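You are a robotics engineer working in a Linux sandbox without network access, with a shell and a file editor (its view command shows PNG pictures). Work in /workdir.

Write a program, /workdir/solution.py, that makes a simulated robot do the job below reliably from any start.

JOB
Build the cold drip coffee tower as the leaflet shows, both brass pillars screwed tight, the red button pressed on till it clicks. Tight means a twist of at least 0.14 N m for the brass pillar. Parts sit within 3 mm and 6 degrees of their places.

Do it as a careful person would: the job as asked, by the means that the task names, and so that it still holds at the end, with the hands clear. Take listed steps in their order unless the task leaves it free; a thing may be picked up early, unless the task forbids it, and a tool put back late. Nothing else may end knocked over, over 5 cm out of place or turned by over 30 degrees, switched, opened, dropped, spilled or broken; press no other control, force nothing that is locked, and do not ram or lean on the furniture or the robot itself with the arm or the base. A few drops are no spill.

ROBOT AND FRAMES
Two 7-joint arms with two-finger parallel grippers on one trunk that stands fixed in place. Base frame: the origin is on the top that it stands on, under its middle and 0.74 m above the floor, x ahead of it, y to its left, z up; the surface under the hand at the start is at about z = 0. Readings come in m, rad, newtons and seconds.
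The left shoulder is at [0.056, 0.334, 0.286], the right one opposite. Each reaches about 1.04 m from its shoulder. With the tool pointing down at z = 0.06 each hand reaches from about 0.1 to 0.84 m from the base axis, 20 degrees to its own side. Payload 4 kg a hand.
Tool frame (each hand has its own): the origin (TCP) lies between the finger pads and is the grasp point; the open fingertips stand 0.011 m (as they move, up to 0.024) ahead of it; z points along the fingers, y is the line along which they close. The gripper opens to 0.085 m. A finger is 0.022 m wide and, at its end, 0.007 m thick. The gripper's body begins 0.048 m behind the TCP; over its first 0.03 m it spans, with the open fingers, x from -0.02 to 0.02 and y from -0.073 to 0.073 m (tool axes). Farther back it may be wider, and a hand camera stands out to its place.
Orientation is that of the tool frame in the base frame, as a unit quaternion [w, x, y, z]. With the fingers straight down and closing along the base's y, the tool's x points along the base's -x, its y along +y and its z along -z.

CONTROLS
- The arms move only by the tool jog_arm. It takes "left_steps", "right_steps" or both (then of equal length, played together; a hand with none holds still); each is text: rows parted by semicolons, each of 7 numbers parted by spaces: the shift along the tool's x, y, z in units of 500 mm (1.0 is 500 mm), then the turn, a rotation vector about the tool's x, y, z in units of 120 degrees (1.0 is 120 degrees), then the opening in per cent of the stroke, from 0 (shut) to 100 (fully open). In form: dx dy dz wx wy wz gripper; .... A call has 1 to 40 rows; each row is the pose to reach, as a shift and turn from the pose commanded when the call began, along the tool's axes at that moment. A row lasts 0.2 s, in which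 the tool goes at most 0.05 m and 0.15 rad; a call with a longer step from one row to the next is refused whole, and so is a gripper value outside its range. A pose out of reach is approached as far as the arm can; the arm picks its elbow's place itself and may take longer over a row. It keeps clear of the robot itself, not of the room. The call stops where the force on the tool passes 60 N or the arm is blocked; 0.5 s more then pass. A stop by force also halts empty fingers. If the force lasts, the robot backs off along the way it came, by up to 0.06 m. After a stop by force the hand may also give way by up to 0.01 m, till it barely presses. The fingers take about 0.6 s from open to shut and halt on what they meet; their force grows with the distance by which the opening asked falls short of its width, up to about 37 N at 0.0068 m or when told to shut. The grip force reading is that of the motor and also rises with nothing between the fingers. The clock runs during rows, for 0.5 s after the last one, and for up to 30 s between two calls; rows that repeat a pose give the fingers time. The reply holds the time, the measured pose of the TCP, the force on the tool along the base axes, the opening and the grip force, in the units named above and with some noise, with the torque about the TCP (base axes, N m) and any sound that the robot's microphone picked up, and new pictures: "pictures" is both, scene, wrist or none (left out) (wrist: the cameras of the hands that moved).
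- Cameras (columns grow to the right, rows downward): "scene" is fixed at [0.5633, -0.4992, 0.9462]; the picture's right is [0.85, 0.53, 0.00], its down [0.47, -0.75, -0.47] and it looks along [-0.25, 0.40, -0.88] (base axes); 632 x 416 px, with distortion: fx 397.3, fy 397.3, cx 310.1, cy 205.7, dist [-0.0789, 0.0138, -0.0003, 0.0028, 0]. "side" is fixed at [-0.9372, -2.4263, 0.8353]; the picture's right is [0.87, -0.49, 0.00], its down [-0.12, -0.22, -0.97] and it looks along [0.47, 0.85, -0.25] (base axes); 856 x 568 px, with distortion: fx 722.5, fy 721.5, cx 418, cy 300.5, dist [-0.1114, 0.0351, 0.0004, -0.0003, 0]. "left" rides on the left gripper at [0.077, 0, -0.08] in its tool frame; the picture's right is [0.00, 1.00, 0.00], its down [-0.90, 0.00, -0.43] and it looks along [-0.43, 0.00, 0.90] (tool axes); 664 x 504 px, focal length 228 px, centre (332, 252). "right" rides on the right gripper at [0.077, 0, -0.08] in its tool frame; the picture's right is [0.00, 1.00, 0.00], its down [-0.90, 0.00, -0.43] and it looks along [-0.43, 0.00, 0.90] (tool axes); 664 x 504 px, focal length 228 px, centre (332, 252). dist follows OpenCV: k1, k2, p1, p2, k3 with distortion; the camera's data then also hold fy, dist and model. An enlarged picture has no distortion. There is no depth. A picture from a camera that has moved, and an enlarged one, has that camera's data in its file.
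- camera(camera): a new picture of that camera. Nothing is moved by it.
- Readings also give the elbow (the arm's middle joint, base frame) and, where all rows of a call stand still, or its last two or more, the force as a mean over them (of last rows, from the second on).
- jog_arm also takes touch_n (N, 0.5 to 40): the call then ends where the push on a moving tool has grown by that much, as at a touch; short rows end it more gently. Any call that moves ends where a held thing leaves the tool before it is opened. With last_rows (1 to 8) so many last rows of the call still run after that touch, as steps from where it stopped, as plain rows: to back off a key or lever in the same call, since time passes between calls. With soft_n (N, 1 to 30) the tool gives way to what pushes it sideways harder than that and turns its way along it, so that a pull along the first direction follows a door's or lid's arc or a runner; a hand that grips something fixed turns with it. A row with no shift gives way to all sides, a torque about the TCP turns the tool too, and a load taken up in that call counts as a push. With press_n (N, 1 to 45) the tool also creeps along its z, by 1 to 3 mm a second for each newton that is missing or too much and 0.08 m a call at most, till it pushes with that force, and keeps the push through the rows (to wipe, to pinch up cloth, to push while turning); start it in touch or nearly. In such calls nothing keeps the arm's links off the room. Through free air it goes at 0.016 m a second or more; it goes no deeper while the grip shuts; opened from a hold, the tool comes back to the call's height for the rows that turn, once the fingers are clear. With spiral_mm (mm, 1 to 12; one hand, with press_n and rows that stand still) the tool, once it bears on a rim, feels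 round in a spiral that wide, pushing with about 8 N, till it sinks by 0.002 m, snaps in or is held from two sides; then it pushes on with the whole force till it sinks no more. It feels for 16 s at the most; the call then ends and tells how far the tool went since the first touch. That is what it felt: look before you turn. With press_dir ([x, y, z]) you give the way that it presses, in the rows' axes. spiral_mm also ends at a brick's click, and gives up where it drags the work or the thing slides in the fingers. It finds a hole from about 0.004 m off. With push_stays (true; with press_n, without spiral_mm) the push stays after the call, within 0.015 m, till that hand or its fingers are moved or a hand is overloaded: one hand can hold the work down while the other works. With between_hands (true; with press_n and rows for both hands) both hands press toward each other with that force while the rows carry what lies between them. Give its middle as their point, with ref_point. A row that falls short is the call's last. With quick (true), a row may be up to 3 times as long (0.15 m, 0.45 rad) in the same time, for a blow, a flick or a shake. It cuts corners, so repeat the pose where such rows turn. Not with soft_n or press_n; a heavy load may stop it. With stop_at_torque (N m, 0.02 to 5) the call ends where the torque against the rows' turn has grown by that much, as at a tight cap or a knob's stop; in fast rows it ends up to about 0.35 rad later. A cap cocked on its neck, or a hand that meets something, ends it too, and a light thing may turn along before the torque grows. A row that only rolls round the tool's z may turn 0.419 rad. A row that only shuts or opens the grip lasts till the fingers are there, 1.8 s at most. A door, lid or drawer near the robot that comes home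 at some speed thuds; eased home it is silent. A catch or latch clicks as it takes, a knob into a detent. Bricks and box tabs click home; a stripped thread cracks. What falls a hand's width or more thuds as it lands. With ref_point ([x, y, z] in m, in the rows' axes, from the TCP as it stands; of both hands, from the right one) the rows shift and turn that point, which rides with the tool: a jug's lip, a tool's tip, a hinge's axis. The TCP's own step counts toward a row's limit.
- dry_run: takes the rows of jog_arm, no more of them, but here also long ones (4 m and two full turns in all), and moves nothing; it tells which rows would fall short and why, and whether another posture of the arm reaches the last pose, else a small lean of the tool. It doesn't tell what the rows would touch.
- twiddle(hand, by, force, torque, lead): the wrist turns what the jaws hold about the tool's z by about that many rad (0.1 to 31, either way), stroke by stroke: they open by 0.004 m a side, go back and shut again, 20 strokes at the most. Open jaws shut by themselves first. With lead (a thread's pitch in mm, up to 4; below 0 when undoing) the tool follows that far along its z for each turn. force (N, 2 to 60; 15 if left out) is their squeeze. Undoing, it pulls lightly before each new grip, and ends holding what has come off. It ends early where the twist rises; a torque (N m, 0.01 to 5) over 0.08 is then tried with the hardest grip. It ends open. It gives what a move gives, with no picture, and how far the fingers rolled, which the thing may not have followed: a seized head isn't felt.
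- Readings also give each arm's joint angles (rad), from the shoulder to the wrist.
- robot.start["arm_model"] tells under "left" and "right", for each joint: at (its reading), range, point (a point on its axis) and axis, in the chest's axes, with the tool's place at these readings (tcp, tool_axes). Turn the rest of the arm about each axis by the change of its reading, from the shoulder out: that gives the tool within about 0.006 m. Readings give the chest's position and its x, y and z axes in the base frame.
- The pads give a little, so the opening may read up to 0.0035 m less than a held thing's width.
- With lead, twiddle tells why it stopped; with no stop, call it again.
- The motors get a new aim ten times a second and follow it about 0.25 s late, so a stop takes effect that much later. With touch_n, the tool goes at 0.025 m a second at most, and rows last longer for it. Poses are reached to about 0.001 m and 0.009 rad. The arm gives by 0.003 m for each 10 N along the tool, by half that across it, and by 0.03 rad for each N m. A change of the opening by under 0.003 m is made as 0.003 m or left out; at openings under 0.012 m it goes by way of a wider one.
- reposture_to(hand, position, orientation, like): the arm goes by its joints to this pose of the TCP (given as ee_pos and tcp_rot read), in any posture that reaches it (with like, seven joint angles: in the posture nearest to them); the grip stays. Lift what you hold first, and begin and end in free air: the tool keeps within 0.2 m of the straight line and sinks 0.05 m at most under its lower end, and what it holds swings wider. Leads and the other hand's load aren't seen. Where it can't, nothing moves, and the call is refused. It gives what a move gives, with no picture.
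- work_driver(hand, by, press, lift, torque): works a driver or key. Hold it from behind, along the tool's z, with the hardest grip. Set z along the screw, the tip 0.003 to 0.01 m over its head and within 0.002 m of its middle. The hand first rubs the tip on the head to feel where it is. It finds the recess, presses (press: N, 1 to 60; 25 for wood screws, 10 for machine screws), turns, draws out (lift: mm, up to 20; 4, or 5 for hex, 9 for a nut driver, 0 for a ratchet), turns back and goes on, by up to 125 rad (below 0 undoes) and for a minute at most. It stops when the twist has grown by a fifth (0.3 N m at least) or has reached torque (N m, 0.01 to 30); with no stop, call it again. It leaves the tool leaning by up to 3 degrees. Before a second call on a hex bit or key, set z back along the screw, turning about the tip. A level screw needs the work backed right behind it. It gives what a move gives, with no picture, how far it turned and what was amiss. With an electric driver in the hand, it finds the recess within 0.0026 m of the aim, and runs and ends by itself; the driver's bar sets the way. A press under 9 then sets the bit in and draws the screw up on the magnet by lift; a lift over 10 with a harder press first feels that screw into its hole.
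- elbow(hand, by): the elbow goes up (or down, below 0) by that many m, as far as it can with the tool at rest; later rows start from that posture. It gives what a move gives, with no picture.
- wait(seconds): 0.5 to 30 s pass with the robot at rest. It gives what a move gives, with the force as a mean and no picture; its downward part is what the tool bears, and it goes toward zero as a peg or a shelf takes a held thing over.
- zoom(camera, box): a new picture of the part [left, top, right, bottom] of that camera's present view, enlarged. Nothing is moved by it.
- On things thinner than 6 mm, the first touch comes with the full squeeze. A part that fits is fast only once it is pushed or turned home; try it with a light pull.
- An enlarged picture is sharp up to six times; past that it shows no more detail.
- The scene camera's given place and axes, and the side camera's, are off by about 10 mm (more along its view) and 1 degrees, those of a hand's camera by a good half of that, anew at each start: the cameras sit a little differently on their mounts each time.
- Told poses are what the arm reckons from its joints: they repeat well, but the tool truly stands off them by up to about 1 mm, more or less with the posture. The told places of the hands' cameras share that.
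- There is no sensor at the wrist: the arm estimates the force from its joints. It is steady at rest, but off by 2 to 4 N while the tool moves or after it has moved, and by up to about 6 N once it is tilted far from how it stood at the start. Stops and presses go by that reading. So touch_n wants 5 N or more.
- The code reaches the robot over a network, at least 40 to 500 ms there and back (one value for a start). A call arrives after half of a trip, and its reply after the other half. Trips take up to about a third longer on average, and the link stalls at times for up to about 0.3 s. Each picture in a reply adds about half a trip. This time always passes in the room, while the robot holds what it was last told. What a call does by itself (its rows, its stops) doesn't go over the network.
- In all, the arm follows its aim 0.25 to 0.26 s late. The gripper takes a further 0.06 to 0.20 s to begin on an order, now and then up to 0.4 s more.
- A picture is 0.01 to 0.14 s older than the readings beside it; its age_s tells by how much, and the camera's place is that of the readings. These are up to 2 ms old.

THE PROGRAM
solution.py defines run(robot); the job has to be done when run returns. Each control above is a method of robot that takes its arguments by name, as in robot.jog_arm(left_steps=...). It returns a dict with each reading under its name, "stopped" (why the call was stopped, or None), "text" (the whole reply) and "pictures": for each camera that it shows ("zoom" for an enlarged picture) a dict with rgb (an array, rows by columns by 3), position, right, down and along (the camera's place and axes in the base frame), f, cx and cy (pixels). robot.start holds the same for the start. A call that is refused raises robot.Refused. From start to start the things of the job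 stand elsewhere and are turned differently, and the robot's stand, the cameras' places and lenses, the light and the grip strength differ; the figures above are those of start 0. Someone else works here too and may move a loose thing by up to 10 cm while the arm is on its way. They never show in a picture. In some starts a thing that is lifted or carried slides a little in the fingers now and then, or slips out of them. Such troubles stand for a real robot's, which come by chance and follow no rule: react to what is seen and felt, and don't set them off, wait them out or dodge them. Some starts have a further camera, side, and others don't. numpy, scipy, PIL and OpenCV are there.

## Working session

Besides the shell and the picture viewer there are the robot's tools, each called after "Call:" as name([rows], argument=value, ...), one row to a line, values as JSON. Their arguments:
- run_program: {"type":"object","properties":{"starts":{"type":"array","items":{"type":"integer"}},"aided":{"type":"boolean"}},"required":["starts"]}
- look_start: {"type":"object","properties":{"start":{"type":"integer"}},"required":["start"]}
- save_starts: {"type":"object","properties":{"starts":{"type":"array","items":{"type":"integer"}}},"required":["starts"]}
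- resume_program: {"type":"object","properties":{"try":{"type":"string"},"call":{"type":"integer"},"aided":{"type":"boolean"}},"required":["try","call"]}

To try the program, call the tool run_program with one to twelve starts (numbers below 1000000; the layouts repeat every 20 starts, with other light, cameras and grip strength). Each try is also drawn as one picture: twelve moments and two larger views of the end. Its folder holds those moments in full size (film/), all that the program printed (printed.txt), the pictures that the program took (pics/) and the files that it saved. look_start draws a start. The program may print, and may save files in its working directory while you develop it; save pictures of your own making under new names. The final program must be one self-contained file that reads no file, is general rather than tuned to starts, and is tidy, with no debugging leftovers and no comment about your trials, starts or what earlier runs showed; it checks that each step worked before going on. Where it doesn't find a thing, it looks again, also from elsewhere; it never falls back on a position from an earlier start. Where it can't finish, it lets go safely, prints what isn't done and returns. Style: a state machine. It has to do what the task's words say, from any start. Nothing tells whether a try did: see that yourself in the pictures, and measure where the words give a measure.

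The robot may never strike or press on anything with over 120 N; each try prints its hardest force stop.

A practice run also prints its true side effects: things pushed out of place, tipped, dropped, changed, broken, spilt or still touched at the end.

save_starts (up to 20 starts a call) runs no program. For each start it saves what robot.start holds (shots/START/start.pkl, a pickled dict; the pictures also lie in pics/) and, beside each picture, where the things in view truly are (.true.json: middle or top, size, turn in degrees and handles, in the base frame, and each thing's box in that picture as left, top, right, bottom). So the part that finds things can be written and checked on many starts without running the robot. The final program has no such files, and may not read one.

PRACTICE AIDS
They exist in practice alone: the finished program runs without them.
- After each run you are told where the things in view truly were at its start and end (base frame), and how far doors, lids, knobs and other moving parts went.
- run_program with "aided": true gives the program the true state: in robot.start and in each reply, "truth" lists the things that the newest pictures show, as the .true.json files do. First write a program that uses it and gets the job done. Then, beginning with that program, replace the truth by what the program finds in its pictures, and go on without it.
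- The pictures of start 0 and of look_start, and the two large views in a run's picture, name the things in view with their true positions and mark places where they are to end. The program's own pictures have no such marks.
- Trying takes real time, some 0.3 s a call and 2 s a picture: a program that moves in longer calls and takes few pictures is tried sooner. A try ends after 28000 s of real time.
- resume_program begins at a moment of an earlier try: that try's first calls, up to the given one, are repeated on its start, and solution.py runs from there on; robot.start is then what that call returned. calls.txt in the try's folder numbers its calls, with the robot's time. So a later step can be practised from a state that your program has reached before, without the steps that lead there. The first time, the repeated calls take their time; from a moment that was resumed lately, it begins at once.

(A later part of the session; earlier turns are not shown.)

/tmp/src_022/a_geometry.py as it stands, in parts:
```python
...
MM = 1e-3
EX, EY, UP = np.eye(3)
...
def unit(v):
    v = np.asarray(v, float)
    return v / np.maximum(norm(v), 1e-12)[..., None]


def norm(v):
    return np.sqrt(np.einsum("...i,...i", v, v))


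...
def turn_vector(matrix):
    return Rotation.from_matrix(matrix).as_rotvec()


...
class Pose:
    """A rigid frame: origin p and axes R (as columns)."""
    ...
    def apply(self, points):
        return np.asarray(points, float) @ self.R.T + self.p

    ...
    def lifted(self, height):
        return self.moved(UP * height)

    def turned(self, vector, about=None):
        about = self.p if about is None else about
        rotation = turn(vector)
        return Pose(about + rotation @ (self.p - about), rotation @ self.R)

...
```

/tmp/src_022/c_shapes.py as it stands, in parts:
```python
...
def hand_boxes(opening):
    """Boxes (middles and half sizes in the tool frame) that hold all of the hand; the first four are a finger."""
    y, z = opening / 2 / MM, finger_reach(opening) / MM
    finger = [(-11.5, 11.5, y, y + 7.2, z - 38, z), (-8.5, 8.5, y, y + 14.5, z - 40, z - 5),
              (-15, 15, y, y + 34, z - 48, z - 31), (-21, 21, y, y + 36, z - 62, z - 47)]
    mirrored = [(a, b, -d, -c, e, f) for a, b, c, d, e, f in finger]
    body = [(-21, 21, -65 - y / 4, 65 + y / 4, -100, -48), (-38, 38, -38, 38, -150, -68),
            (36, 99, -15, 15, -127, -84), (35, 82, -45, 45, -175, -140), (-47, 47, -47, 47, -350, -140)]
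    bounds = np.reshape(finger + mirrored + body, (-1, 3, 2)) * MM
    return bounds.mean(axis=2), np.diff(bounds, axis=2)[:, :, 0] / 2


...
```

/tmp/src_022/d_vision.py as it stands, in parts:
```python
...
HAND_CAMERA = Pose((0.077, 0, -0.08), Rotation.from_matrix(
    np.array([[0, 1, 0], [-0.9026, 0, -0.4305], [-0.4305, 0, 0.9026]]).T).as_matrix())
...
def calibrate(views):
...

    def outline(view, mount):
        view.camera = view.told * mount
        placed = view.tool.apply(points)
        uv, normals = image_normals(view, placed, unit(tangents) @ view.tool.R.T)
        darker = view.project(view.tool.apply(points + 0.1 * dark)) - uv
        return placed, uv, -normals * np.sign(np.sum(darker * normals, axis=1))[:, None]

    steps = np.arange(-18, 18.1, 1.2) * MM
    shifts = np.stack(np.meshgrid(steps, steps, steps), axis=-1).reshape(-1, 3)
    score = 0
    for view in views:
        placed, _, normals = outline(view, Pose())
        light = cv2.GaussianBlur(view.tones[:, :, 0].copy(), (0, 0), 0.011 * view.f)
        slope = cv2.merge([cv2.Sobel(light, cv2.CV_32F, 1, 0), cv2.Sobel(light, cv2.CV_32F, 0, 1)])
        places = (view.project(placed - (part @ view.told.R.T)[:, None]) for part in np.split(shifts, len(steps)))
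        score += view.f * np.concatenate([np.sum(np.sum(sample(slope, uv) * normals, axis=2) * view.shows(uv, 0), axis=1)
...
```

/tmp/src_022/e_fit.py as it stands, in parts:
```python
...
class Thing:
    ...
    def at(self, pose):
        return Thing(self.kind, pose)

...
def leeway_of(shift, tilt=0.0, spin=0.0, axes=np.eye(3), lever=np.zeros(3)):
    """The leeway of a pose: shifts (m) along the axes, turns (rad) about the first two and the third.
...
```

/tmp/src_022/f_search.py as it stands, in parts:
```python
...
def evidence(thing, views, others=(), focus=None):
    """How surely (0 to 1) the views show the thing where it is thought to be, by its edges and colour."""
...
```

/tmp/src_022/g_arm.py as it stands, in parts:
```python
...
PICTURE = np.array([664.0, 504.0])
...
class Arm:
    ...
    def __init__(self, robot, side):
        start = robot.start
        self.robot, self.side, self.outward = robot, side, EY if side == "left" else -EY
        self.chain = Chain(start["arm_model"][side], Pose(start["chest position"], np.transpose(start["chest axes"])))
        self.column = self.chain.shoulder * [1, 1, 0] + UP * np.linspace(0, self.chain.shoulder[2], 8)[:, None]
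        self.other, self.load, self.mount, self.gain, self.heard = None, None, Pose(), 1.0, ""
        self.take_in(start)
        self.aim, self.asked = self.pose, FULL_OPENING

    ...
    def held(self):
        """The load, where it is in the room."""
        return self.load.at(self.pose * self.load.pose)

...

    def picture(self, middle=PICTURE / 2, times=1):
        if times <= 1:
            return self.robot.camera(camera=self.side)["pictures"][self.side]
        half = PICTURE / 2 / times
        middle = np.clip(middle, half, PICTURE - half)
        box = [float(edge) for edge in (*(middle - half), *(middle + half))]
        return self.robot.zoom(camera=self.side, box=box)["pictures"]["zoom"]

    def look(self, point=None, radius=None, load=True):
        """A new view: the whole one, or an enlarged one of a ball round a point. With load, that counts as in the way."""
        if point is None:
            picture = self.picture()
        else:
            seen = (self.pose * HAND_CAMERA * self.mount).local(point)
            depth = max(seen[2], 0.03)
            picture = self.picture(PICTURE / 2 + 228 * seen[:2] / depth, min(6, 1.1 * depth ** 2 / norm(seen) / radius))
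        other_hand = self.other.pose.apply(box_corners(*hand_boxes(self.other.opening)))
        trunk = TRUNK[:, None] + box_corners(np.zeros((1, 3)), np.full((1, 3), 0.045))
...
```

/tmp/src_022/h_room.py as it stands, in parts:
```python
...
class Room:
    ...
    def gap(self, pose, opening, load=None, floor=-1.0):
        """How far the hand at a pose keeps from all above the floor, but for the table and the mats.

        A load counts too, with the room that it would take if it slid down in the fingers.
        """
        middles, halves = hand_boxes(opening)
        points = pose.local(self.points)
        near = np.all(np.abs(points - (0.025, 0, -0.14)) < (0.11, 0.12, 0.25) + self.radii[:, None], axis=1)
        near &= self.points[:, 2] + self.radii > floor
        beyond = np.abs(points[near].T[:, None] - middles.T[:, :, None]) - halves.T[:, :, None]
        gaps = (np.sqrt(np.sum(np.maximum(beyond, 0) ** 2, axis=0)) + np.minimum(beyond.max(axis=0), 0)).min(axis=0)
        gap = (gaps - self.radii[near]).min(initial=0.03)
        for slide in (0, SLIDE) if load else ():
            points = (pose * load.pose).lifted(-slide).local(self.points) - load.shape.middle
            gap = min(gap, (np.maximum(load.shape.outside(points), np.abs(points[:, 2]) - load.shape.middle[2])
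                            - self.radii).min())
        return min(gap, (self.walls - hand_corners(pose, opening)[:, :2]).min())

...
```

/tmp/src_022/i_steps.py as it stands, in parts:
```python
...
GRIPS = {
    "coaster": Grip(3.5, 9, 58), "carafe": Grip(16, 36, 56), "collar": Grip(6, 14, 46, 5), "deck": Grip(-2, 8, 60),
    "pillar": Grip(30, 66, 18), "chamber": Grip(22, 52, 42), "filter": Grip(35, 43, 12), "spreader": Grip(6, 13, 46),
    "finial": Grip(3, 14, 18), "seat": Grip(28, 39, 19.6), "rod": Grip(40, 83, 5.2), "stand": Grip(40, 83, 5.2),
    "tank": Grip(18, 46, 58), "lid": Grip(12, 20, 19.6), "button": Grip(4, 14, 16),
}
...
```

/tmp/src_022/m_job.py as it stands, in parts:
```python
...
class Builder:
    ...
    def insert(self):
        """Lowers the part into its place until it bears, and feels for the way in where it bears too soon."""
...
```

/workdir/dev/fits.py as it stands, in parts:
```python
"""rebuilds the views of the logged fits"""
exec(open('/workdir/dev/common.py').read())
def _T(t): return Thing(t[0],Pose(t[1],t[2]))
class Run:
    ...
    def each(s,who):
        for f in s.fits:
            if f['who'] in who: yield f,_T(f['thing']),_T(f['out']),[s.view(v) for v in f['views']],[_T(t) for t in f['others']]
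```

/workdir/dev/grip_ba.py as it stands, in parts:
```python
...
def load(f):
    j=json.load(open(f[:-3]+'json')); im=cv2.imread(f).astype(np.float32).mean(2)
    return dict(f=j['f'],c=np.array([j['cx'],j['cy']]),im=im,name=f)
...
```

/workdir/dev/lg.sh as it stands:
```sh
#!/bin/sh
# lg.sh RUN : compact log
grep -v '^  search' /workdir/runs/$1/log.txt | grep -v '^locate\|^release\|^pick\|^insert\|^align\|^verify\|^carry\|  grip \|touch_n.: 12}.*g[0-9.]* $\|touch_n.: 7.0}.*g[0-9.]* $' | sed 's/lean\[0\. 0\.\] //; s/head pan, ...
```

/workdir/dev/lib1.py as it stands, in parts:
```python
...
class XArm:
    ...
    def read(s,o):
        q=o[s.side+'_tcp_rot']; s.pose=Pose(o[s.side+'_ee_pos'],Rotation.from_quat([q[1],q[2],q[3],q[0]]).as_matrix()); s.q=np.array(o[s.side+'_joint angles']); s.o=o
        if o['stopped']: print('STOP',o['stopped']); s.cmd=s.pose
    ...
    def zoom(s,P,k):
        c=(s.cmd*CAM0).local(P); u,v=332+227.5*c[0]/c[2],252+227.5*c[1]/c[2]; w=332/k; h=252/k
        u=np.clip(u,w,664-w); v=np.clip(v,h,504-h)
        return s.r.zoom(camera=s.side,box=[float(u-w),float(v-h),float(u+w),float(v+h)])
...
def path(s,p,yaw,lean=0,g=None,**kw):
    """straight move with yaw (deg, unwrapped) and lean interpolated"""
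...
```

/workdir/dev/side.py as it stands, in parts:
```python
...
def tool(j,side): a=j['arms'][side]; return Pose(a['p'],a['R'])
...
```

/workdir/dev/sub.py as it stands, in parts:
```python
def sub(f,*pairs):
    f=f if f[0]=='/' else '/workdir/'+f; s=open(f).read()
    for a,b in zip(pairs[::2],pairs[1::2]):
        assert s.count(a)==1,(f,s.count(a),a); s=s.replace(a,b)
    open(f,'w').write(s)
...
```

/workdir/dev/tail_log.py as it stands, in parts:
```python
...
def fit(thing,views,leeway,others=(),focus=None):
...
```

```bash
cd /workdir && cat > /tmp/e1.py <<'E'
import sys; sys.path.insert(0,'/workdir/dev')
from sub import *
sub('src/g_arm.py',
'''        self.other, self.load, self.mount, self.gain, self.heard = None, None, Pose(), 1.0, ""
''','''        self.other, self.load, self.mount, self.gain, self.heard = None, None, Pose(), 1.0, ""
        self.camera_offsets = np.zeros((0, 7))
''',
'''    def picture(self, middle=PICTURE / 2, times=1):
        if times <= 1:
            return self.robot.camera(camera=self.side)["pictures"][self.side]
        half = PICTURE / 2 / times
        middle = np.clip(middle, half, PICTURE - half)
        box = [float(edge) for edge in (*(middle - half), *(middle + half))]
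        return self.robot.zoom(camera=self.side, box=box)["pictures"]["zoom"]
''','''    def picture(self, middle=PICTURE / 2, times=1):
        if times > 1:
            half = PICTURE / 2 / times
            middle = np.clip(middle, half, PICTURE - half)
            box = [float(edge) for edge in (*(middle - half), *(middle + half))]
            picture = self.robot.zoom(camera=self.side, box=box)["pictures"]["zoom"]
        else:
            picture = self.robot.camera(camera=self.side)["pictures"][self.side]
        return {**picture, "position": self.camera_place(picture["position"])}

    def camera_place(self, told):
        """The camera's told place, less its steady offsets (along the tool's and the base's axes) from the tool's."""
        axes = np.hstack([self.pose.R, np.eye(3)])
        rows = np.vstack([self.camera_offsets, np.column_stack([axes, told - self.pose.apply(HAND_CAMERA.p)])])
        self.camera_offsets = rows
        return told - axes @ np.linalg.lstsq(rows[:, :6], rows[:, 6], rcond=0.05)[0]
''')
sub('src/d_vision.py','np.arange(-18, 18.1, 1.2)','np.arange(-21, 21.1, 1.2)')
sub('src/c_shapes.py',
'''    """Boxes (middles and half sizes in the tool frame) that hold all of the hand; the first four are a finger."""''',
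'''    """Boxes (middles and half sizes in the tool frame) that hold all of the hand.

    The first four are a finger. The last two hold its round body and the wrist.
    """''',
'''    body = [(-21, 21, -65 - y / 4, 65 + y / 4, -100, -48), (-38, 38, -38, 38, -150, -68),
            (36, 99, -15, 15, -127, -84), (35, 82, -45, 45, -175, -140), (-47, 47, -47, 47, -350, -140)]''',
'''    body = [(-21, 21, -65 - y / 4, 65 + y / 4, -100, -48), (36, 99, -15, 15, -127, -84), (35, 82, -45, 45, -175, -140),
            (-42, 42, -42, 42, -150, -68), (-47, 47, -47, 47, -350, -140)]''')
sub('src/h_room.py',
'''        gaps = (np.sqrt''','''        beyond[0, -2:], beyond[1, -2:] = norm(points[near, :2]) - halves[-2:, :1], -1
        gaps = (np.sqrt''')
E
python3 /tmp/e1.py; sh dev/lg.sh 022_start75 170 | sed -n '/== approach coaster/,$p' | head -90
```

```text
== approach coaster right #28 t32.0 real240 cpu46 mb298
 plan left yaw 70 open 82 q [ 0.25 0.14 -0.02 2.29 0.01 0.71 1.64]
 near 0.84 coaster[311.1 259.5 16. ] lean[0. 0.]
 fit#34 measure_part coaster[311.5 259.5 16. ] d[ 0.4 -0.1 -0. ] tool-d[-0.1 -0.4 0. ] ev[0.8]
 #36 t75.8 jog_arm {'touch_n': 12} p[311.6 259.3 39. ] F[-0.6, 0.2, 2.3] w82.5 g0.1 
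 load#39 coaster[311.9 259.3 55.7] lean[-0.1 -0.1] tool-d[0. 0. 0.] 0.3:[0.7] -0.3:[0.72] -7.6:[0.35] -16.4:[0.23]
 yaw 60 q [ 0.37 0.24 -0.19 2.04 0.05 0.86 1.51] grip 58.0
 load#41 coaster[350.4 157.9 158.6] lean[0.1 0.3] tool-d[0. 0. 0.] 0.0:[0.66] -0.9:[0.67] -8.0:[0.31] -16.5:[0.15]
 fit#42 track_tower base[320.8 105.8 1.3] yaw 84.6 d[ 0.2 -0.2 0. ] tool-d[ 0.1 -0.3 -0. ] ev[0.7]
 fit#43 measure_mate base[320.8 105.5 1.3] yaw 84.6 d[-0.1 -0.3 -0.1] tool-d[ 0.3 -0.1 0.1] ev[0.83]
 #45 t89.7 jog_arm {'touch_n': 7.0} p[320.6 105.8 52. ] F[-1.6, 0.1, 0.2] w57.6 g35.7 
 fit#47 side_view base[321.4 105.4 0.8] yaw 84.6 d[ 0.6 -0.4 -0.5] tool-d[ 0.1 -0.7 0.5] ev[0.42]
 load#47 coaster[321.2 106.7 30.4] lean[-0.2 -0.4] tool-d[-0.6 -0.1 -1.3] 1.3:[0.43, 0.11] -0.4:[0.45, 0.09] -5.5:[0.33, 0.12] -18.5:[0.1, 0.03]
 #48 t91.2 jog_arm {'touch_n': 12} p[320. 104.6 46.6] F[-1.4, 0.0, 2.1] w57.6 g35.3 
 #49 t92.9 jog_arm {'touch_n': 7.0} p[320. 104.4 42.3] F[-1.9, 0.4, 0.0] w57.6 g35.2 | 5: TOUCH
 RESULT coaster off [-0.3 -0.4 1.4]
 fit#54 side_view base[321. 105.8 0.6] yaw 84.6 d[ 0.1 0. -0.7] tool-d[-0.1 -0.1 0.7] ev[0.49]
 fit#54 inspect coaster[323.2 108. 19.8] lean[0.5 0.3] d[2.4 2.4 0.5] tool-d[-3.3 -0.9 -0.5] ev[0.83, 0.7]
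 fit#57 side_view base[320.9 105.9 0.6] yaw 84.6 d[ 0.1 0.1 -0.7] tool-d[-0. -0.2 0.7] ev[0.5]
 fit#57 inspect coaster[323.3 108.1 19.6] lean[0.8 0.1] d[2.5 2.5 0.4] tool-d[-0.9 -3.5 -0.4] ev[0.83, 0.69]
 fit#57 inspect coaster[323.6 108.3 20.5] lean[ 0.2 -3.2] d[ 2.9 2.7 -1.8] tool-d[-0.9 -3.9 1.8] ev[0.78, 0.74]
 fit#57 inspect coaster[323.8 108.1 21.6] lean[-2.4 -2.6] d[ 3. 2.5 -7.7] tool-d[-0.7 -3.9 7.7] ev[0.79, 0.73]
 fit#57 inspect coaster[323.5 104.6 30.7] lean[-1.6 0.7] d[ 2.8 -0.9 -8.6] tool-d[ 2.2 -1.9 8.6] ev[0.74, 0.29]
 !! Trouble it isn't firmly in its place yet
recover coaster left #57 t99.7 real348 cpu51 mb298
== approach coaster left #59 t102.4 real351 cpu51 mb298
 plan left yaw 93 open 82 q [ 0.52 0.26 -0.12 2.13 -0.05 0.71 0.92]
 near 0.29 coaster[315.4 98.8 20.3] lean[0.8 0.4]
== approach coaster left #62 t109.6 real368 cpu56 mb298
 plan right yaw -110 open 82 q [ 0.67 0.68 -0.61 1.53 0.43 1.06 -0.17]
 near 0.02 coaster[303. 88.3 17.4] lean[ 0.5 -1.1]
 !! Trouble it is no longer where it was
recover coaster right #66 t123.3 real387 cpu60 mb298
search coaster right #68 t125.5 real389 cpu60 mb298
 #76 t137.7 elbow {'hand': 'right', 'by': 0.032578581105869864} p[ 487.6 -193.2 310.5] F[0.2, 1.3, -1.4] w85.2 g0.1 
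 !! Trouble it is nowhere to be seen
recover coaster right #97 t156.5 real457 cpu66 mb298
search coaster right #99 t164.2 real463 cpu66 mb298
 #102 t171.7 elbow {'hand': 'right', 'by': 0.021377048102228624} p[433.9 -19.2 310.3] F[0.9, 1.5, -1.7] w85.2 g0.0 
 !! Trouble it is nowhere to be seen
recover coaster right #123 t193.5 real520 cpu72 mb298
search coaster right #125 t202.0 real528 cpu72 mb298
 !! Trouble it is nowhere to be seen
recover coaster right #148 t229.4 real585 cpu80 mb298
finish coaster right #150 t239.0 real594 cpu80 mb298
```

```bash
cd /workdir && cat > /tmp/l1.py <<'E'
exec(open('/workdir/dev/fits.py').read())
cv2.setNumThreads(1)
def refit(held,tool,views,others,side):
    closing = unit(tool.R[:, 1] * [1, 1, 0]); axes = np.column_stack([np.cross(closing, UP), closing, UP])
    pivot=held.pose.apply(UP * (GRIPS[held.kind].tips + 4) * MM); out=[]
    for i,(slide,tilt) in enumerate(((0,0),(.001,0),(.005,0),(.011,0),(.019,0),(.002,-.25),(.002,.25))):
        play=(2 if side else 1.2,.4,2.2) if i else (.7,.4,2.2) if side else (.4,.4,.6)
        lee=leeway_of(np.array(play)*MM,[.006,.06 if i else .02],.005*(not held.shape.round),axes,held.middle-pivot)
        seen=fit(held.at(held.pose.turned(closing*tilt,pivot).lifted(-slide)),views,lee,others)
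        d=(seen.middle-held.middle)@axes*1000; out.append((float(evidence(seen,views,others)),d,np.degrees(turn_vector(seen.pose.R@held.pose.R.T)@closing)))
    return out
res=[]
for r in sys.argv[2:]:
    R=Run(r)
    for f,th,out,vs,oth in R.each(('measure_load',)):
        o=refit(th,vs[0].tool,vs,oth,len(vs)>1); res.append((r,f['n'],th.kind,len(vs),o))
pickle.dump(res,open(sys.argv[1],'wb'))
E
export OMP_NUM_THREADS=1; time (python3 /tmp/l1.py /tmp/la.pkl 022_start61 022_start62 022_start63 022_start64 022_start65 022_start75 & python3 /tmp/l1.py /tmp/lb.pkl 022_start66 022_start67 022_start73 022_start77; wait)
cat > /tmp/l2.py <<'E'
import pickle,numpy as np
np.set_printoptions(precision=1,suppress=True)
res=pickle.load(open('/tmp/la.pkl','rb'))+pickle.load(open('/tmp/lb.pkl','rb')); print(len(res))
for r,n,k,nv,o in res:
    e=np.array([x[0] for x in o]); b=np.argmax(e-.04*(np.arange(7)>0))
    if b: print(r[-2:],n,k,nv,'h',b,'ev0 %.2f'%e[0],o[0][1],'-> %.2f'%e[b],o[b][1],'%.0f'%o[b][2])
for k in sorted({x[2] for x in res}):
    print(k,[np.round(np.percentile([max(y[0] for y in x[4]) for x in res if x[2]==k and x[3]==nv],[0,50])*100) for nv in(1,2)])
E
python3 /tmp/l2.py
```

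```text
475
61 43 coaster 1 h 1 ev0 0.39 [0. 0. 0.] -> 0.58 [-1.3 -0.2 -2.9] 1
61 49 coaster 2 h 1 ev0 0.29 [-0.1  0.3  2.6] -> 0.36 [-2.6 -0.3  3.9] 0
62 45 coaster 1 h 2 ev0 0.46 [-0.1  0.4 -0. ] -> 0.52 [ 1.3  0.5 -1.9] -1
62 99 collar 1 h 2 ev0 0.43 [-0.  -0.1 -0.1] -> 0.52 [ 1.3 -0.1 -2. ] -1
62 101 collar 1 h 3 ev0 0.33 [-0.2  0.  -0.4] -> 0.79 [ 2.6 -0.5 -5.4] -3
62 163 pillar 1 h 2 ev0 0.29 [-0.3 -0.1 -0.6] -> 0.52 [ 0.8 -0.1 -2.8] 1
62 197 pillar 2 h 1 ev0 0.23 [ 0.3 -0.7 -0.1] -> 0.34 [ 0.4 -1.1 -0.1] 0
62 217 chamber 1 h 1 ev0 0.33 [ 0.  -0.4  0.1] -> 0.41 [ 0.4 -0.6 -0.3] -0
62 297 deck 1 h 1 ev0 0.40 [-0.1  0.5 -0.3] -> 0.62 [-1.6  0.7 -0.5] 0
62 325 finial 1 h 2 ev0 0.27 [-0.1 -0.2 -0.2] -> 0.41 [ 0.9 -0.3 -3.2] 1
62 331 finial 2 h 1 ev0 0.58 [-0.8 -0.5  2.8] -> 0.75 [-1.3 -0.9  2.9] -1
62 357 finial 1 h 1 ev0 0.23 [ 0.1 -0.1  0.5] -> 0.33 [ 0.3 -0.2  1. ] 0
62 363 finial 2 h 2 ev0 0.28 [ 0.1 -0.2  0.6] -> 0.40 [ 2.3 -0.4  0.1] -1
62 385 seat 1 h 1 ev0 0.56 [-0.5 -0.5 -0.6] -> 0.69 [-0.4 -0.6 -2. ] -1
62 410 rod 1 h 1 ev0 0.10 [-0.1 -0.1 -0.2] -> 0.22 [-0.2 -0.3 -1.5] -0
62 471 lid 1 h 6 ev0 0.27 [ 0. -0.  0.] -> 0.33 [-1.1 -0.2 -1.3] 12
62 473 lid 1 h 2 ev0 0.27 [-0.3  0.1 -0.4] -> 0.36 [ 0.4  0.3 -4.2] -1
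63 44 coaster 1 h 1 ev0 0.45 [-0.5 -0.3 -0.8] -> 0.54 [-0.4 -0.5 -1.7] -1
63 106 collar 1 h 2 ev0 0.38 [ 0.1 -0.2  0.2] -> 0.51 [ 1.6 -0.1 -1.5] -0
63 108 collar 1 h 2 ev0 0.46 [ 0. -0.  0.] -> 0.59 [ 1.5 -0.1 -1.8] -1
63 135 deck 1 h 1 ev0 0.66 [-0.4 -0.8 -0.4] -> 0.71 [-0.7 -0.9 -0.2] -0
63 189 pillar 1 h 1 ev0 0.41 [ 0.  -0.2  0. ] -> 0.46 [ 0.2 -0.8 -0.3] -0
63 191 pillar 1 h 1 ev0 0.40 [ 0.2 -0.6  0.3] -> 0.47 [ 0.8 -0.7  0.5] -1
63 281 spreader 2 h 1 ev0 0.40 [-0.4 -0.2  0.6] -> 0.45 [ 0.  -0.3  0.3] 1
63 301 deck 1 h 1 ev0 0.67 [-0.5 -0.8 -0.6] -> 0.72 [-0.8 -0.8 -0.5] -0
63 326 finial 1 h 2 ev0 0.58 [ 0.1 -0.3  0.1] -> 0.62 [ 1.3 -0.3 -1.5] 0
63 328 finial 1 h 1 ev0 0.20 [ 0.1 -0.1  0.2] -> 0.33 [ 0.6 -0.1  0.6] 1
63 354 finial 1 h 2 ev0 0.54 [ 0.1 -0.3  0.2] -> 0.63 [ 1.5 -0.4 -1.4] -0
63 456 lid 1 h 2 ev0 0.40 [ 0.1 -0.1  0.1] -> 0.50 [ 1.4  0.3 -1.5] 1
64 43 coaster 1 h 2 ev0 0.52 [0.2 0.3 0.4] -> 0.59 [ 1.2  0.3 -1.9] 1
64 90 coaster 1 h 1 ev0 0.65 [-0.3  0.1 -0.4] -> 0.69 [-0.2  0.  -0.9] -0
64 138 coaster 1 h 2 ev0 0.64 [0.1 0.2 0.1] -> 0.69 [ 1.2  0.1 -2. ] 0
64 187 carafe 2 h 1 ev0 0.36 [ 0.5 -0.3 -1.6] -> 0.40 [ 0.7 -0.3 -1.6] 1
64 204 collar 1 h 2 ev0 0.49 [-0.1 -0.  -0.2] -> 0.62 [ 1.5 -0.1 -2.2] -2
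64 206 collar 1 h 2 ev0 0.46 [-0.1 -0.  -0.1] -> 0.60 [ 1.5 -0.1 -2.2] -2
64 213 collar 2 h 2 ev0 0.49 [ 0.6 -0.2 -1.3] -> 0.56 [ 1.2 -0.2 -1.7] -2
64 260 pillar 1 h 2 ev0 0.38 [ 0.2 -0.3  0.3] -> 0.62 [ 1.  -0.4 -3.4] -1
64 262 pillar 1 h 2 ev0 0.38 [0.1 0.1 0.1] -> 0.44 [ 2.  -0.1 -1.8] 2
64 290 pillar 1 h 2 ev0 0.42 [-0.1 -0.4 -0.1] -> 0.70 [ 0.8 -0.6 -3. ] -1
64 324 chamber 1 h 1 ev0 0.39 [-0.5  0.2  0.4] -> 0.62 [-1.2  0.6  0.5] 1
64 363 chamber 1 h 2 ev0 0.46 [-0.1  0.4 -0.2] -> 0.50 [ 0.8  0.4 -1.5] -0
64 415 spreader 1 h 2 ev0 0.66 [0.3 0.2 0.4] -> 0.73 [ 1.5  0.2 -1.1] -1
64 440 deck 1 h 3 ev0 0.37 [0.2 0.1 0.1] -> 0.69 [ 2.9  0.7 -3.5] -0
64 442 deck 1 h 2 ev0 0.45 [ 0.  -0.1 -0.1] -> 0.73 [ 1.6 -0.5 -2.1] -1
64 497 finial 1 h 5 ev0 0.18 [0.1 0.  0.2] -> 0.38 [-0.1  0.1  0.3] -13
64 503 finial 2 h 2 ev0 0.50 [ 0.8 -0.2 -2.7] -> 0.59 [ 1.  -0.3 -2.7] -1
64 610 lid 1 h 2 ev0 0.20 [0.3 0.3 0.4] -> 0.25 [ 1.4 -0.1 -2. ] 1
64 612 lid 1 h 5 ev0 0.18 [0.  0.  0.1] -> 0.24 [ 2.3 -0.4  0.4] -13
64 619 lid 2 h 2 ev0 0.32 [ 1.1  0.1 -0.8] -> 0.41 [ 3.1  0.1 -1. ] 0
65 42 coaster 1 h 1 ev0 0.57 [-0.4  0.1 -0.6] -> 0.64 [-0.3  0.3 -1.2] 0
65 70 carafe 1 h 2 ev0 0.34 [ 0.   0.3 -0. ] -> 0.49 [ 1.2  0.5 -1.3] 0
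65 96 collar 1 h 2 ev0 0.41 [-0.1  0.2 -0.3] -> 0.49 [ 1.1  0.1 -2.3] 0
65 98 collar 1 h 2 ev0 0.34 [-0.1 -0.2 -0.1] -> 0.41 [ 1.3  0.1 -1.8] 1
65 104 collar 2 h 3 ev0 0.42 [ 0.1 -0.  -0. ] -> 0.46 [ 5.3 -0.6 -7.5] -1
65 125 deck 1 h 2 ev0 0.65 [ 0.5 -0.1  0.8] -> 0.72 [ 1.3 -0.1  0.1] -0
65 210 chamber 1 h 1 ev0 0.48 [-0.1 -0.3 -0.1] -> 0.59 [ 0.1 -0.5 -1.2] -0
65 241 filter 1 h 2 ev0 0.46 [0.1 0.3 0.1] -> 0.50 [ 1.8  0.5 -2.1] -1
65 249 filter 2 h 1 ev0 0.40 [0.9 0.7 0.2] -> 0.44 [ 2.9  0.7 -0.4] -1
65 267 spreader 1 h 2 ev0 0.46 [-0.1  0.2 -0.1] -> 0.62 [ 1.2  0.3 -1.9] 0
65 269 spreader 1 h 2 ev0 0.16 [0.3 0.  0.5] -> 0.50 [2.1 0.3 0.5] -0
65 320 finial 1 h 1 ev0 0.42 [-0.1 -0.3 -0.1] -> 0.47 [ 0.2 -0.4 -0.6] -0
65 328 finial 2 h 2 ev0 0.40 [-0.2 -0.2  0.5] -> 0.47 [-0.5 -0.3  0.2] -1
65 347 finial 1 h 2 ev0 0.61 [ 0.1 -0.4  0.1] -> 0.68 [ 1.4 -0.5 -1.5] 0
65 349 finial 1 h 2 ev0 0.57 [ 0.1 -0.2  0.2] -> 0.63 [ 1.5 -0.5 -1.3] 0
65 403 rod 1 h 6 ev0 0.26 [-0.1 -0.1 -0.2] -> 0.41 [ 0.1  0.2 -1. ] 13
65 405 rod 1 h 1 ev0 0.15 [-0.  -0.4 -0.1] -> 0.28 [1.  0.3 1.7] 0
65 412 rod 2 h 1 ev0 0.23 [ 0.6  0.5 -0.2] -> 0.35 [ 2.   0.4 -0.7] 1
65 429 tank 1 h 2 ev0 0.38 [-0.   0.3 -0.1] -> 0.59 [ 1.4  0.7 -2.3] -0
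65 431 tank 1 h 2 ev0 0.29 [-0.   0.2 -0. ] -> 0.51 [ 2.1  0.2 -1.2] 0
65 454 lid 1 h 2 ev0 0.21 [ 0.2 -0.1  0.2] -> 0.33 [ 1.4 -0.1 -2.3] 0
65 456 lid 1 h 2 ev0 0.46 [-0.4 -0.2 -0.6] -> 0.54 [ 0.9 -0.5 -3.1] -2
65 483 button 1 h 2 ev0 0.65 [-0.2  0.2 -0.4] -> 0.71 [ 1.2  0.3 -2.3] -1
65 485 button 1 h 2 ev0 0.36 [-0.4 -0.2 -0.6] -> 0.47 [ 0.8 -0.5 -2.8] -1
75 47 coaster 2 h 1 ev0 0.34 [ 0.6 -0.1  1.3] -> 0.46 [ 4.7 -0.2  2.8] 2
66 75 coaster 1 h 1 ev0 0.49 [-0.1  0.2 -0.1] -> 0.57 [-0.1  0.4 -0.7] -1
66 163 collar 1 h 2 ev0 0.44 [0. 0. 0.] -> 0.52 [ 1.4 -0.1 -1.9] -1
66 165 collar 1 h 3 ev0 0.46 [-0.3 -0.1 -0.5] -> 0.83 [ 3.   0.1 -4.7] -3
66 192 deck 1 h 1 ev0 0.39 [-0.2  0.7 -0.5] -> 0.55 [-1.  1. -1.] -0
66 279 chamber 1 h 2 ev0 0.38 [-0.5 -0.  -0.5] -> 0.60 [ 0.2 -0.1 -5.2] 1
66 330 spreader 1 h 2 ev0 0.44 [ 0.2 -0.4  0.3] -> 0.49 [ 1.8 -0.4 -1.7] -2
66 358 deck 1 h 1 ev0 0.32 [-0.2  0.3 -0.6] -> 0.71 [-1.6  0.9 -2.2] 0
66 409 finial 1 h 1 ev0 0.75 [-0.1 -0.5 -0.2] -> 0.79 [ 0.4 -0.5 -0.9] -0
66 411 finial 1 h 2 ev0 0.64 [ 0.  -0.4 -0. ] -> 0.71 [ 1.5 -0.5 -2.5] -0
66 417 finial 2 h 1 ev0 0.57 [-0.3 -0.5 -0.2] -> 0.61 [-0.4 -0.6 -0.1] -1
66 487 tank 1 h 1 ev0 0.59 [-0.   0.6 -0.1] -> 0.64 [ 0.2  0.7 -0.7] -0
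66 489 tank 1 h 4 ev0 0.14 [ 0.1 -0.2  0.1] -> 0.33 [  0.2  -0.3 -18.9] -0
66 495 tank 2 h 2 ev0 0.48 [ 0.7 -0.1 -3.5] -> 0.55 [ 1.  -0.3 -3.6] -1
66 519 lid 1 h 1 ev0 0.59 [-0.2  0.5 -0.3] -> 0.63 [ 0.1  0.3 -1.6] -1
66 521 lid 1 h 2 ev0 0.41 [ 0.1 -0.1  0.2] -> 0.52 [ 1.7 -0.4 -2.1] -1
66 549 button 1 h 1 ev0 0.55 [0.  0.4 0. ] -> 0.59 [ 0.2  0.5 -0.2] -0
67 40 coaster 1 h 1 ev0 0.52 [ 0.1 -0.4  0.1] -> 0.58 [ 0.4 -0.6 -0.4] -0
67 42 coaster 1 h 1 ev0 0.50 [-0.4 -0.4 -0.6] -> 0.60 [-0.1 -0.5 -1.8] -1
67 91 collar 1 h 2 ev0 0.50 [-0.2  0.  -0.4] -> 0.59 [ 1.2 -0.  -2. ] -1
67 93 collar 1 h 2 ev0 0.45 [-0.1 -0.1 -0.3] -> 0.50 [ 1.1 -0.2 -2. ] -1
67 176 pillar 1 h 1 ev0 0.25 [-0.  -0.4 -0. ] -> 0.30 [ 0.1 -0.5 -0.1] -0
67 231 filter 1 h 2 ev0 0.64 [-0.4 -0.2 -0.4] -> 0.69 [ 1.3 -0.2 -2.6] -1
67 256 spreader 1 h 2 ev0 0.47 [ 0.3 -0.2  0.6] -> 0.70 [ 1.6 -0.6 -0.4] -0
67 258 spreader 1 h 2 ev0 0.54 [ 0.  -0.2  0. ] -> 0.68 [ 1.4 -0.5 -1.4] -1
67 321 finial 2 h 2 ev0 0.31 [-0.6 -0.2  0.1] -> 0.36 [-1.  -0.4  0.2] 1
67 379 seat 1 h 6 ev0 0.21 [ 0.1 -0.   0.1] -> 0.31 [-2.7  0.  -1.1] 14
67 381 seat 1 h 6 ev0 0.30 [-0.1 -0.1 -0.1] -> 0.47 [-4.  -0.  -3.1] 17
67 388 seat 2 h 6 ev0 0.24 [-0.2 -0.2  1.2] -> 0.32 [-3.1  0.   3. ] 15
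67 395 seat 1 h 6 ev0 0.37 [ 0.4 -0.2  0.5] -> 0.45 [-1.6 -0.1  0.3] 12
67 397 seat 1 h 6 ev0 0.28 [0.4 0.2 0.4] -> 0.43 [-1.9  0.1  0.4] 14
67 404 seat 2 h 6 ev0 0.24 [ 0.6 -0.1  1.4] -> 0.33 [-2.6  0.   2.4] 13
67 432 rod 2 h 6 ev0 0.30 [-0.5 -0.3  0.1] -> 0.36 [ 2.4 -0.  -1.4] 11
67 483 lid 1 h 2 ev0 0.37 [0.3 0.2 0.5] -> 0.55 [ 1.8  0.5 -0.8] -0
67 513 button 1 h 2 ev0 0.34 [-0.1  0.1 -0.3] -> 0.39 [ 1.   0.2 -2.1] 0
73 43 coaster 1 h 2 ev0 0.36 [0.2 0.1 0.4] -> 0.64 [ 1.9  0.1 -0.4] 0
73 69 carafe 1 h 2 ev0 0.32 [0.2 0.1 0.4] -> 0.37 [ 1.2  0.2 -0.1] -0
73 97 collar 1 h 2 ev0 0.56 [ 0.2 -0.   0.4] -> 0.79 [ 1.7 -0.  -1.7] -4
73 137 deck 1 h 2 ev0 0.54 [ 0.  -0.3 -0.2] -> 0.72 [ 1.3 -0.5 -2.5] 1
73 252 filter 1 h 1 ev0 0.43 [0.5 0.6 0.4] -> 0.55 [0.9 0.8 0.5] -0
73 275 spreader 1 h 2 ev0 0.54 [ 0.2 -0.3  0.3] -> 0.59 [ 1.5 -0.3 -1.8] -1
73 277 spreader 1 h 1 ev0 0.39 [0.2 0.2 0.3] -> 0.52 [0.6 0.4 0.1] 1
73 303 deck 1 h 2 ev0 0.18 [-0.1  0.  -0.1] -> 0.62 [-0.5  1.1 -4.2] -1
73 331 finial 1 h 1 ev0 0.17 [-0.3 -0.1 -0.5] -> 0.65 [-0.4  0.5 -1.6] -0
73 364 finial 1 h 2 ev0 0.56 [-0.5  0.2 -0.6] -> 0.62 [ 0.8  0.2 -2.9] -0
73 393 seat 1 h 2 ev0 0.50 [0.  0.1 0.1] -> 0.56 [ 1.2  0.1 -1.5] 0
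77 42 coaster 1 h 1 ev0 0.39 [0.5 0.3 0.7] -> 0.57 [1.2 0.6 0.6] -0
77 55 coaster 1 h 2 ev0 0.52 [ 0.1 -0.1  0. ] -> 0.60 [ 1.2  0.1 -2. ] -0
77 66 coaster 2 h 2 ev0 0.41 [-0.6  0.   1.3] -> 0.46 [-0.6 -0.   0.5] 1
77 73 coaster 1 h 1 ev0 0.52 [ 0.1 -0.  -0. ] -> 0.60 [ 0.4 -0.1 -0.9] 1
77 88 coaster 1 h 1 ev0 0.40 [-0.4  0.1 -0.5] -> 0.61 [-0.2  0.1 -1.9] 1
77 104 coaster 1 h 2 ev0 0.51 [ 0.1  0.  -0. ] -> 0.57 [ 1.  -0.  -1.9] -0
77 112 coaster 2 h 2 ev0 0.37 [-0.7  0.   1.8] -> 0.44 [-0.1 -0.1  0.7] 1
77 119 coaster 1 h 2 ev0 0.51 [ 0.   0.1 -0.1] -> 0.59 [ 1.2  0.2 -2.1] -2
77 174 collar 1 h 2 ev0 0.35 [-0.1  0.2 -0.3] -> 0.40 [ 1.1  0.2 -1.7] -0
77 176 collar 1 h 2 ev0 0.34 [-0.1 -0.2 -0.2] -> 0.40 [ 1.1 -0.2 -1.6] -0
77 203 deck 1 h 1 ev0 0.56 [0.4 0.6 0.8] -> 0.67 [0.7 0.9 1.4] -0
77 410 finial 1 h 1 ev0 0.62 [0.1 0.4 0.1] -> 0.66 [ 0.4  0.4 -0.3] 0
77 416 finial 2 h 2 ev0 0.52 [-0.7  0.5  1.1] -> 0.56 [-1.1  0.7  1.2] -0
77 436 finial 1 h 1 ev0 0.80 [0.1 0.2 0.1] -> 0.84 [ 0.4  0.2 -0.4] -0
77 490 rod 1 h 6 ev0 0.35 [ 0.1 -0.6  0.1] -> 0.41 [-0.1 -0.2 -0.6] 14
77 517 tank 1 h 2 ev0 0.53 [0.2 0.5 0.3] -> 0.60 [ 1.4  0.5 -0.8] -0
77 523 tank 2 h 2 ev0 0.45 [0.1 0.1 0.6] -> 0.49 [0.3 0.1 0.3] -0
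77 543 lid 1 h 1 ev0 0.28 [0.1 0.1 0.2] -> 0.37 [0.7 0.2 0.4] 1
button [array([30., 53.]), array([39., 57.])]
carafe [array([32., 45.]), array([35., 44.])]
chamber [array([28., 52.]), array([30., 39.])]
coaster [array([46., 62.]), array([36., 51.])]
collar [array([40., 56.]), array([39., 51.])]
deck [array([35., 71.]), array([40., 70.])]
filter [array([50., 57.]), array([44., 51.])]
finial [array([25., 61.]), array([33., 57.])]
lid [array([24., 51.]), array([33., 49.])]
pillar [array([18., 51.]), array([32., 50.])]
rod [array([22., 35.]), array([26., 34.])]
seat [array([31., 59.]), array([32., 50.])]
spreader [array([40., 56.]), array([25., 37.])]
tank [array([25., 63.]), array([43., 56.])]
real	0m53.373s
user	1m41.146s
sys	0m3.168s
```

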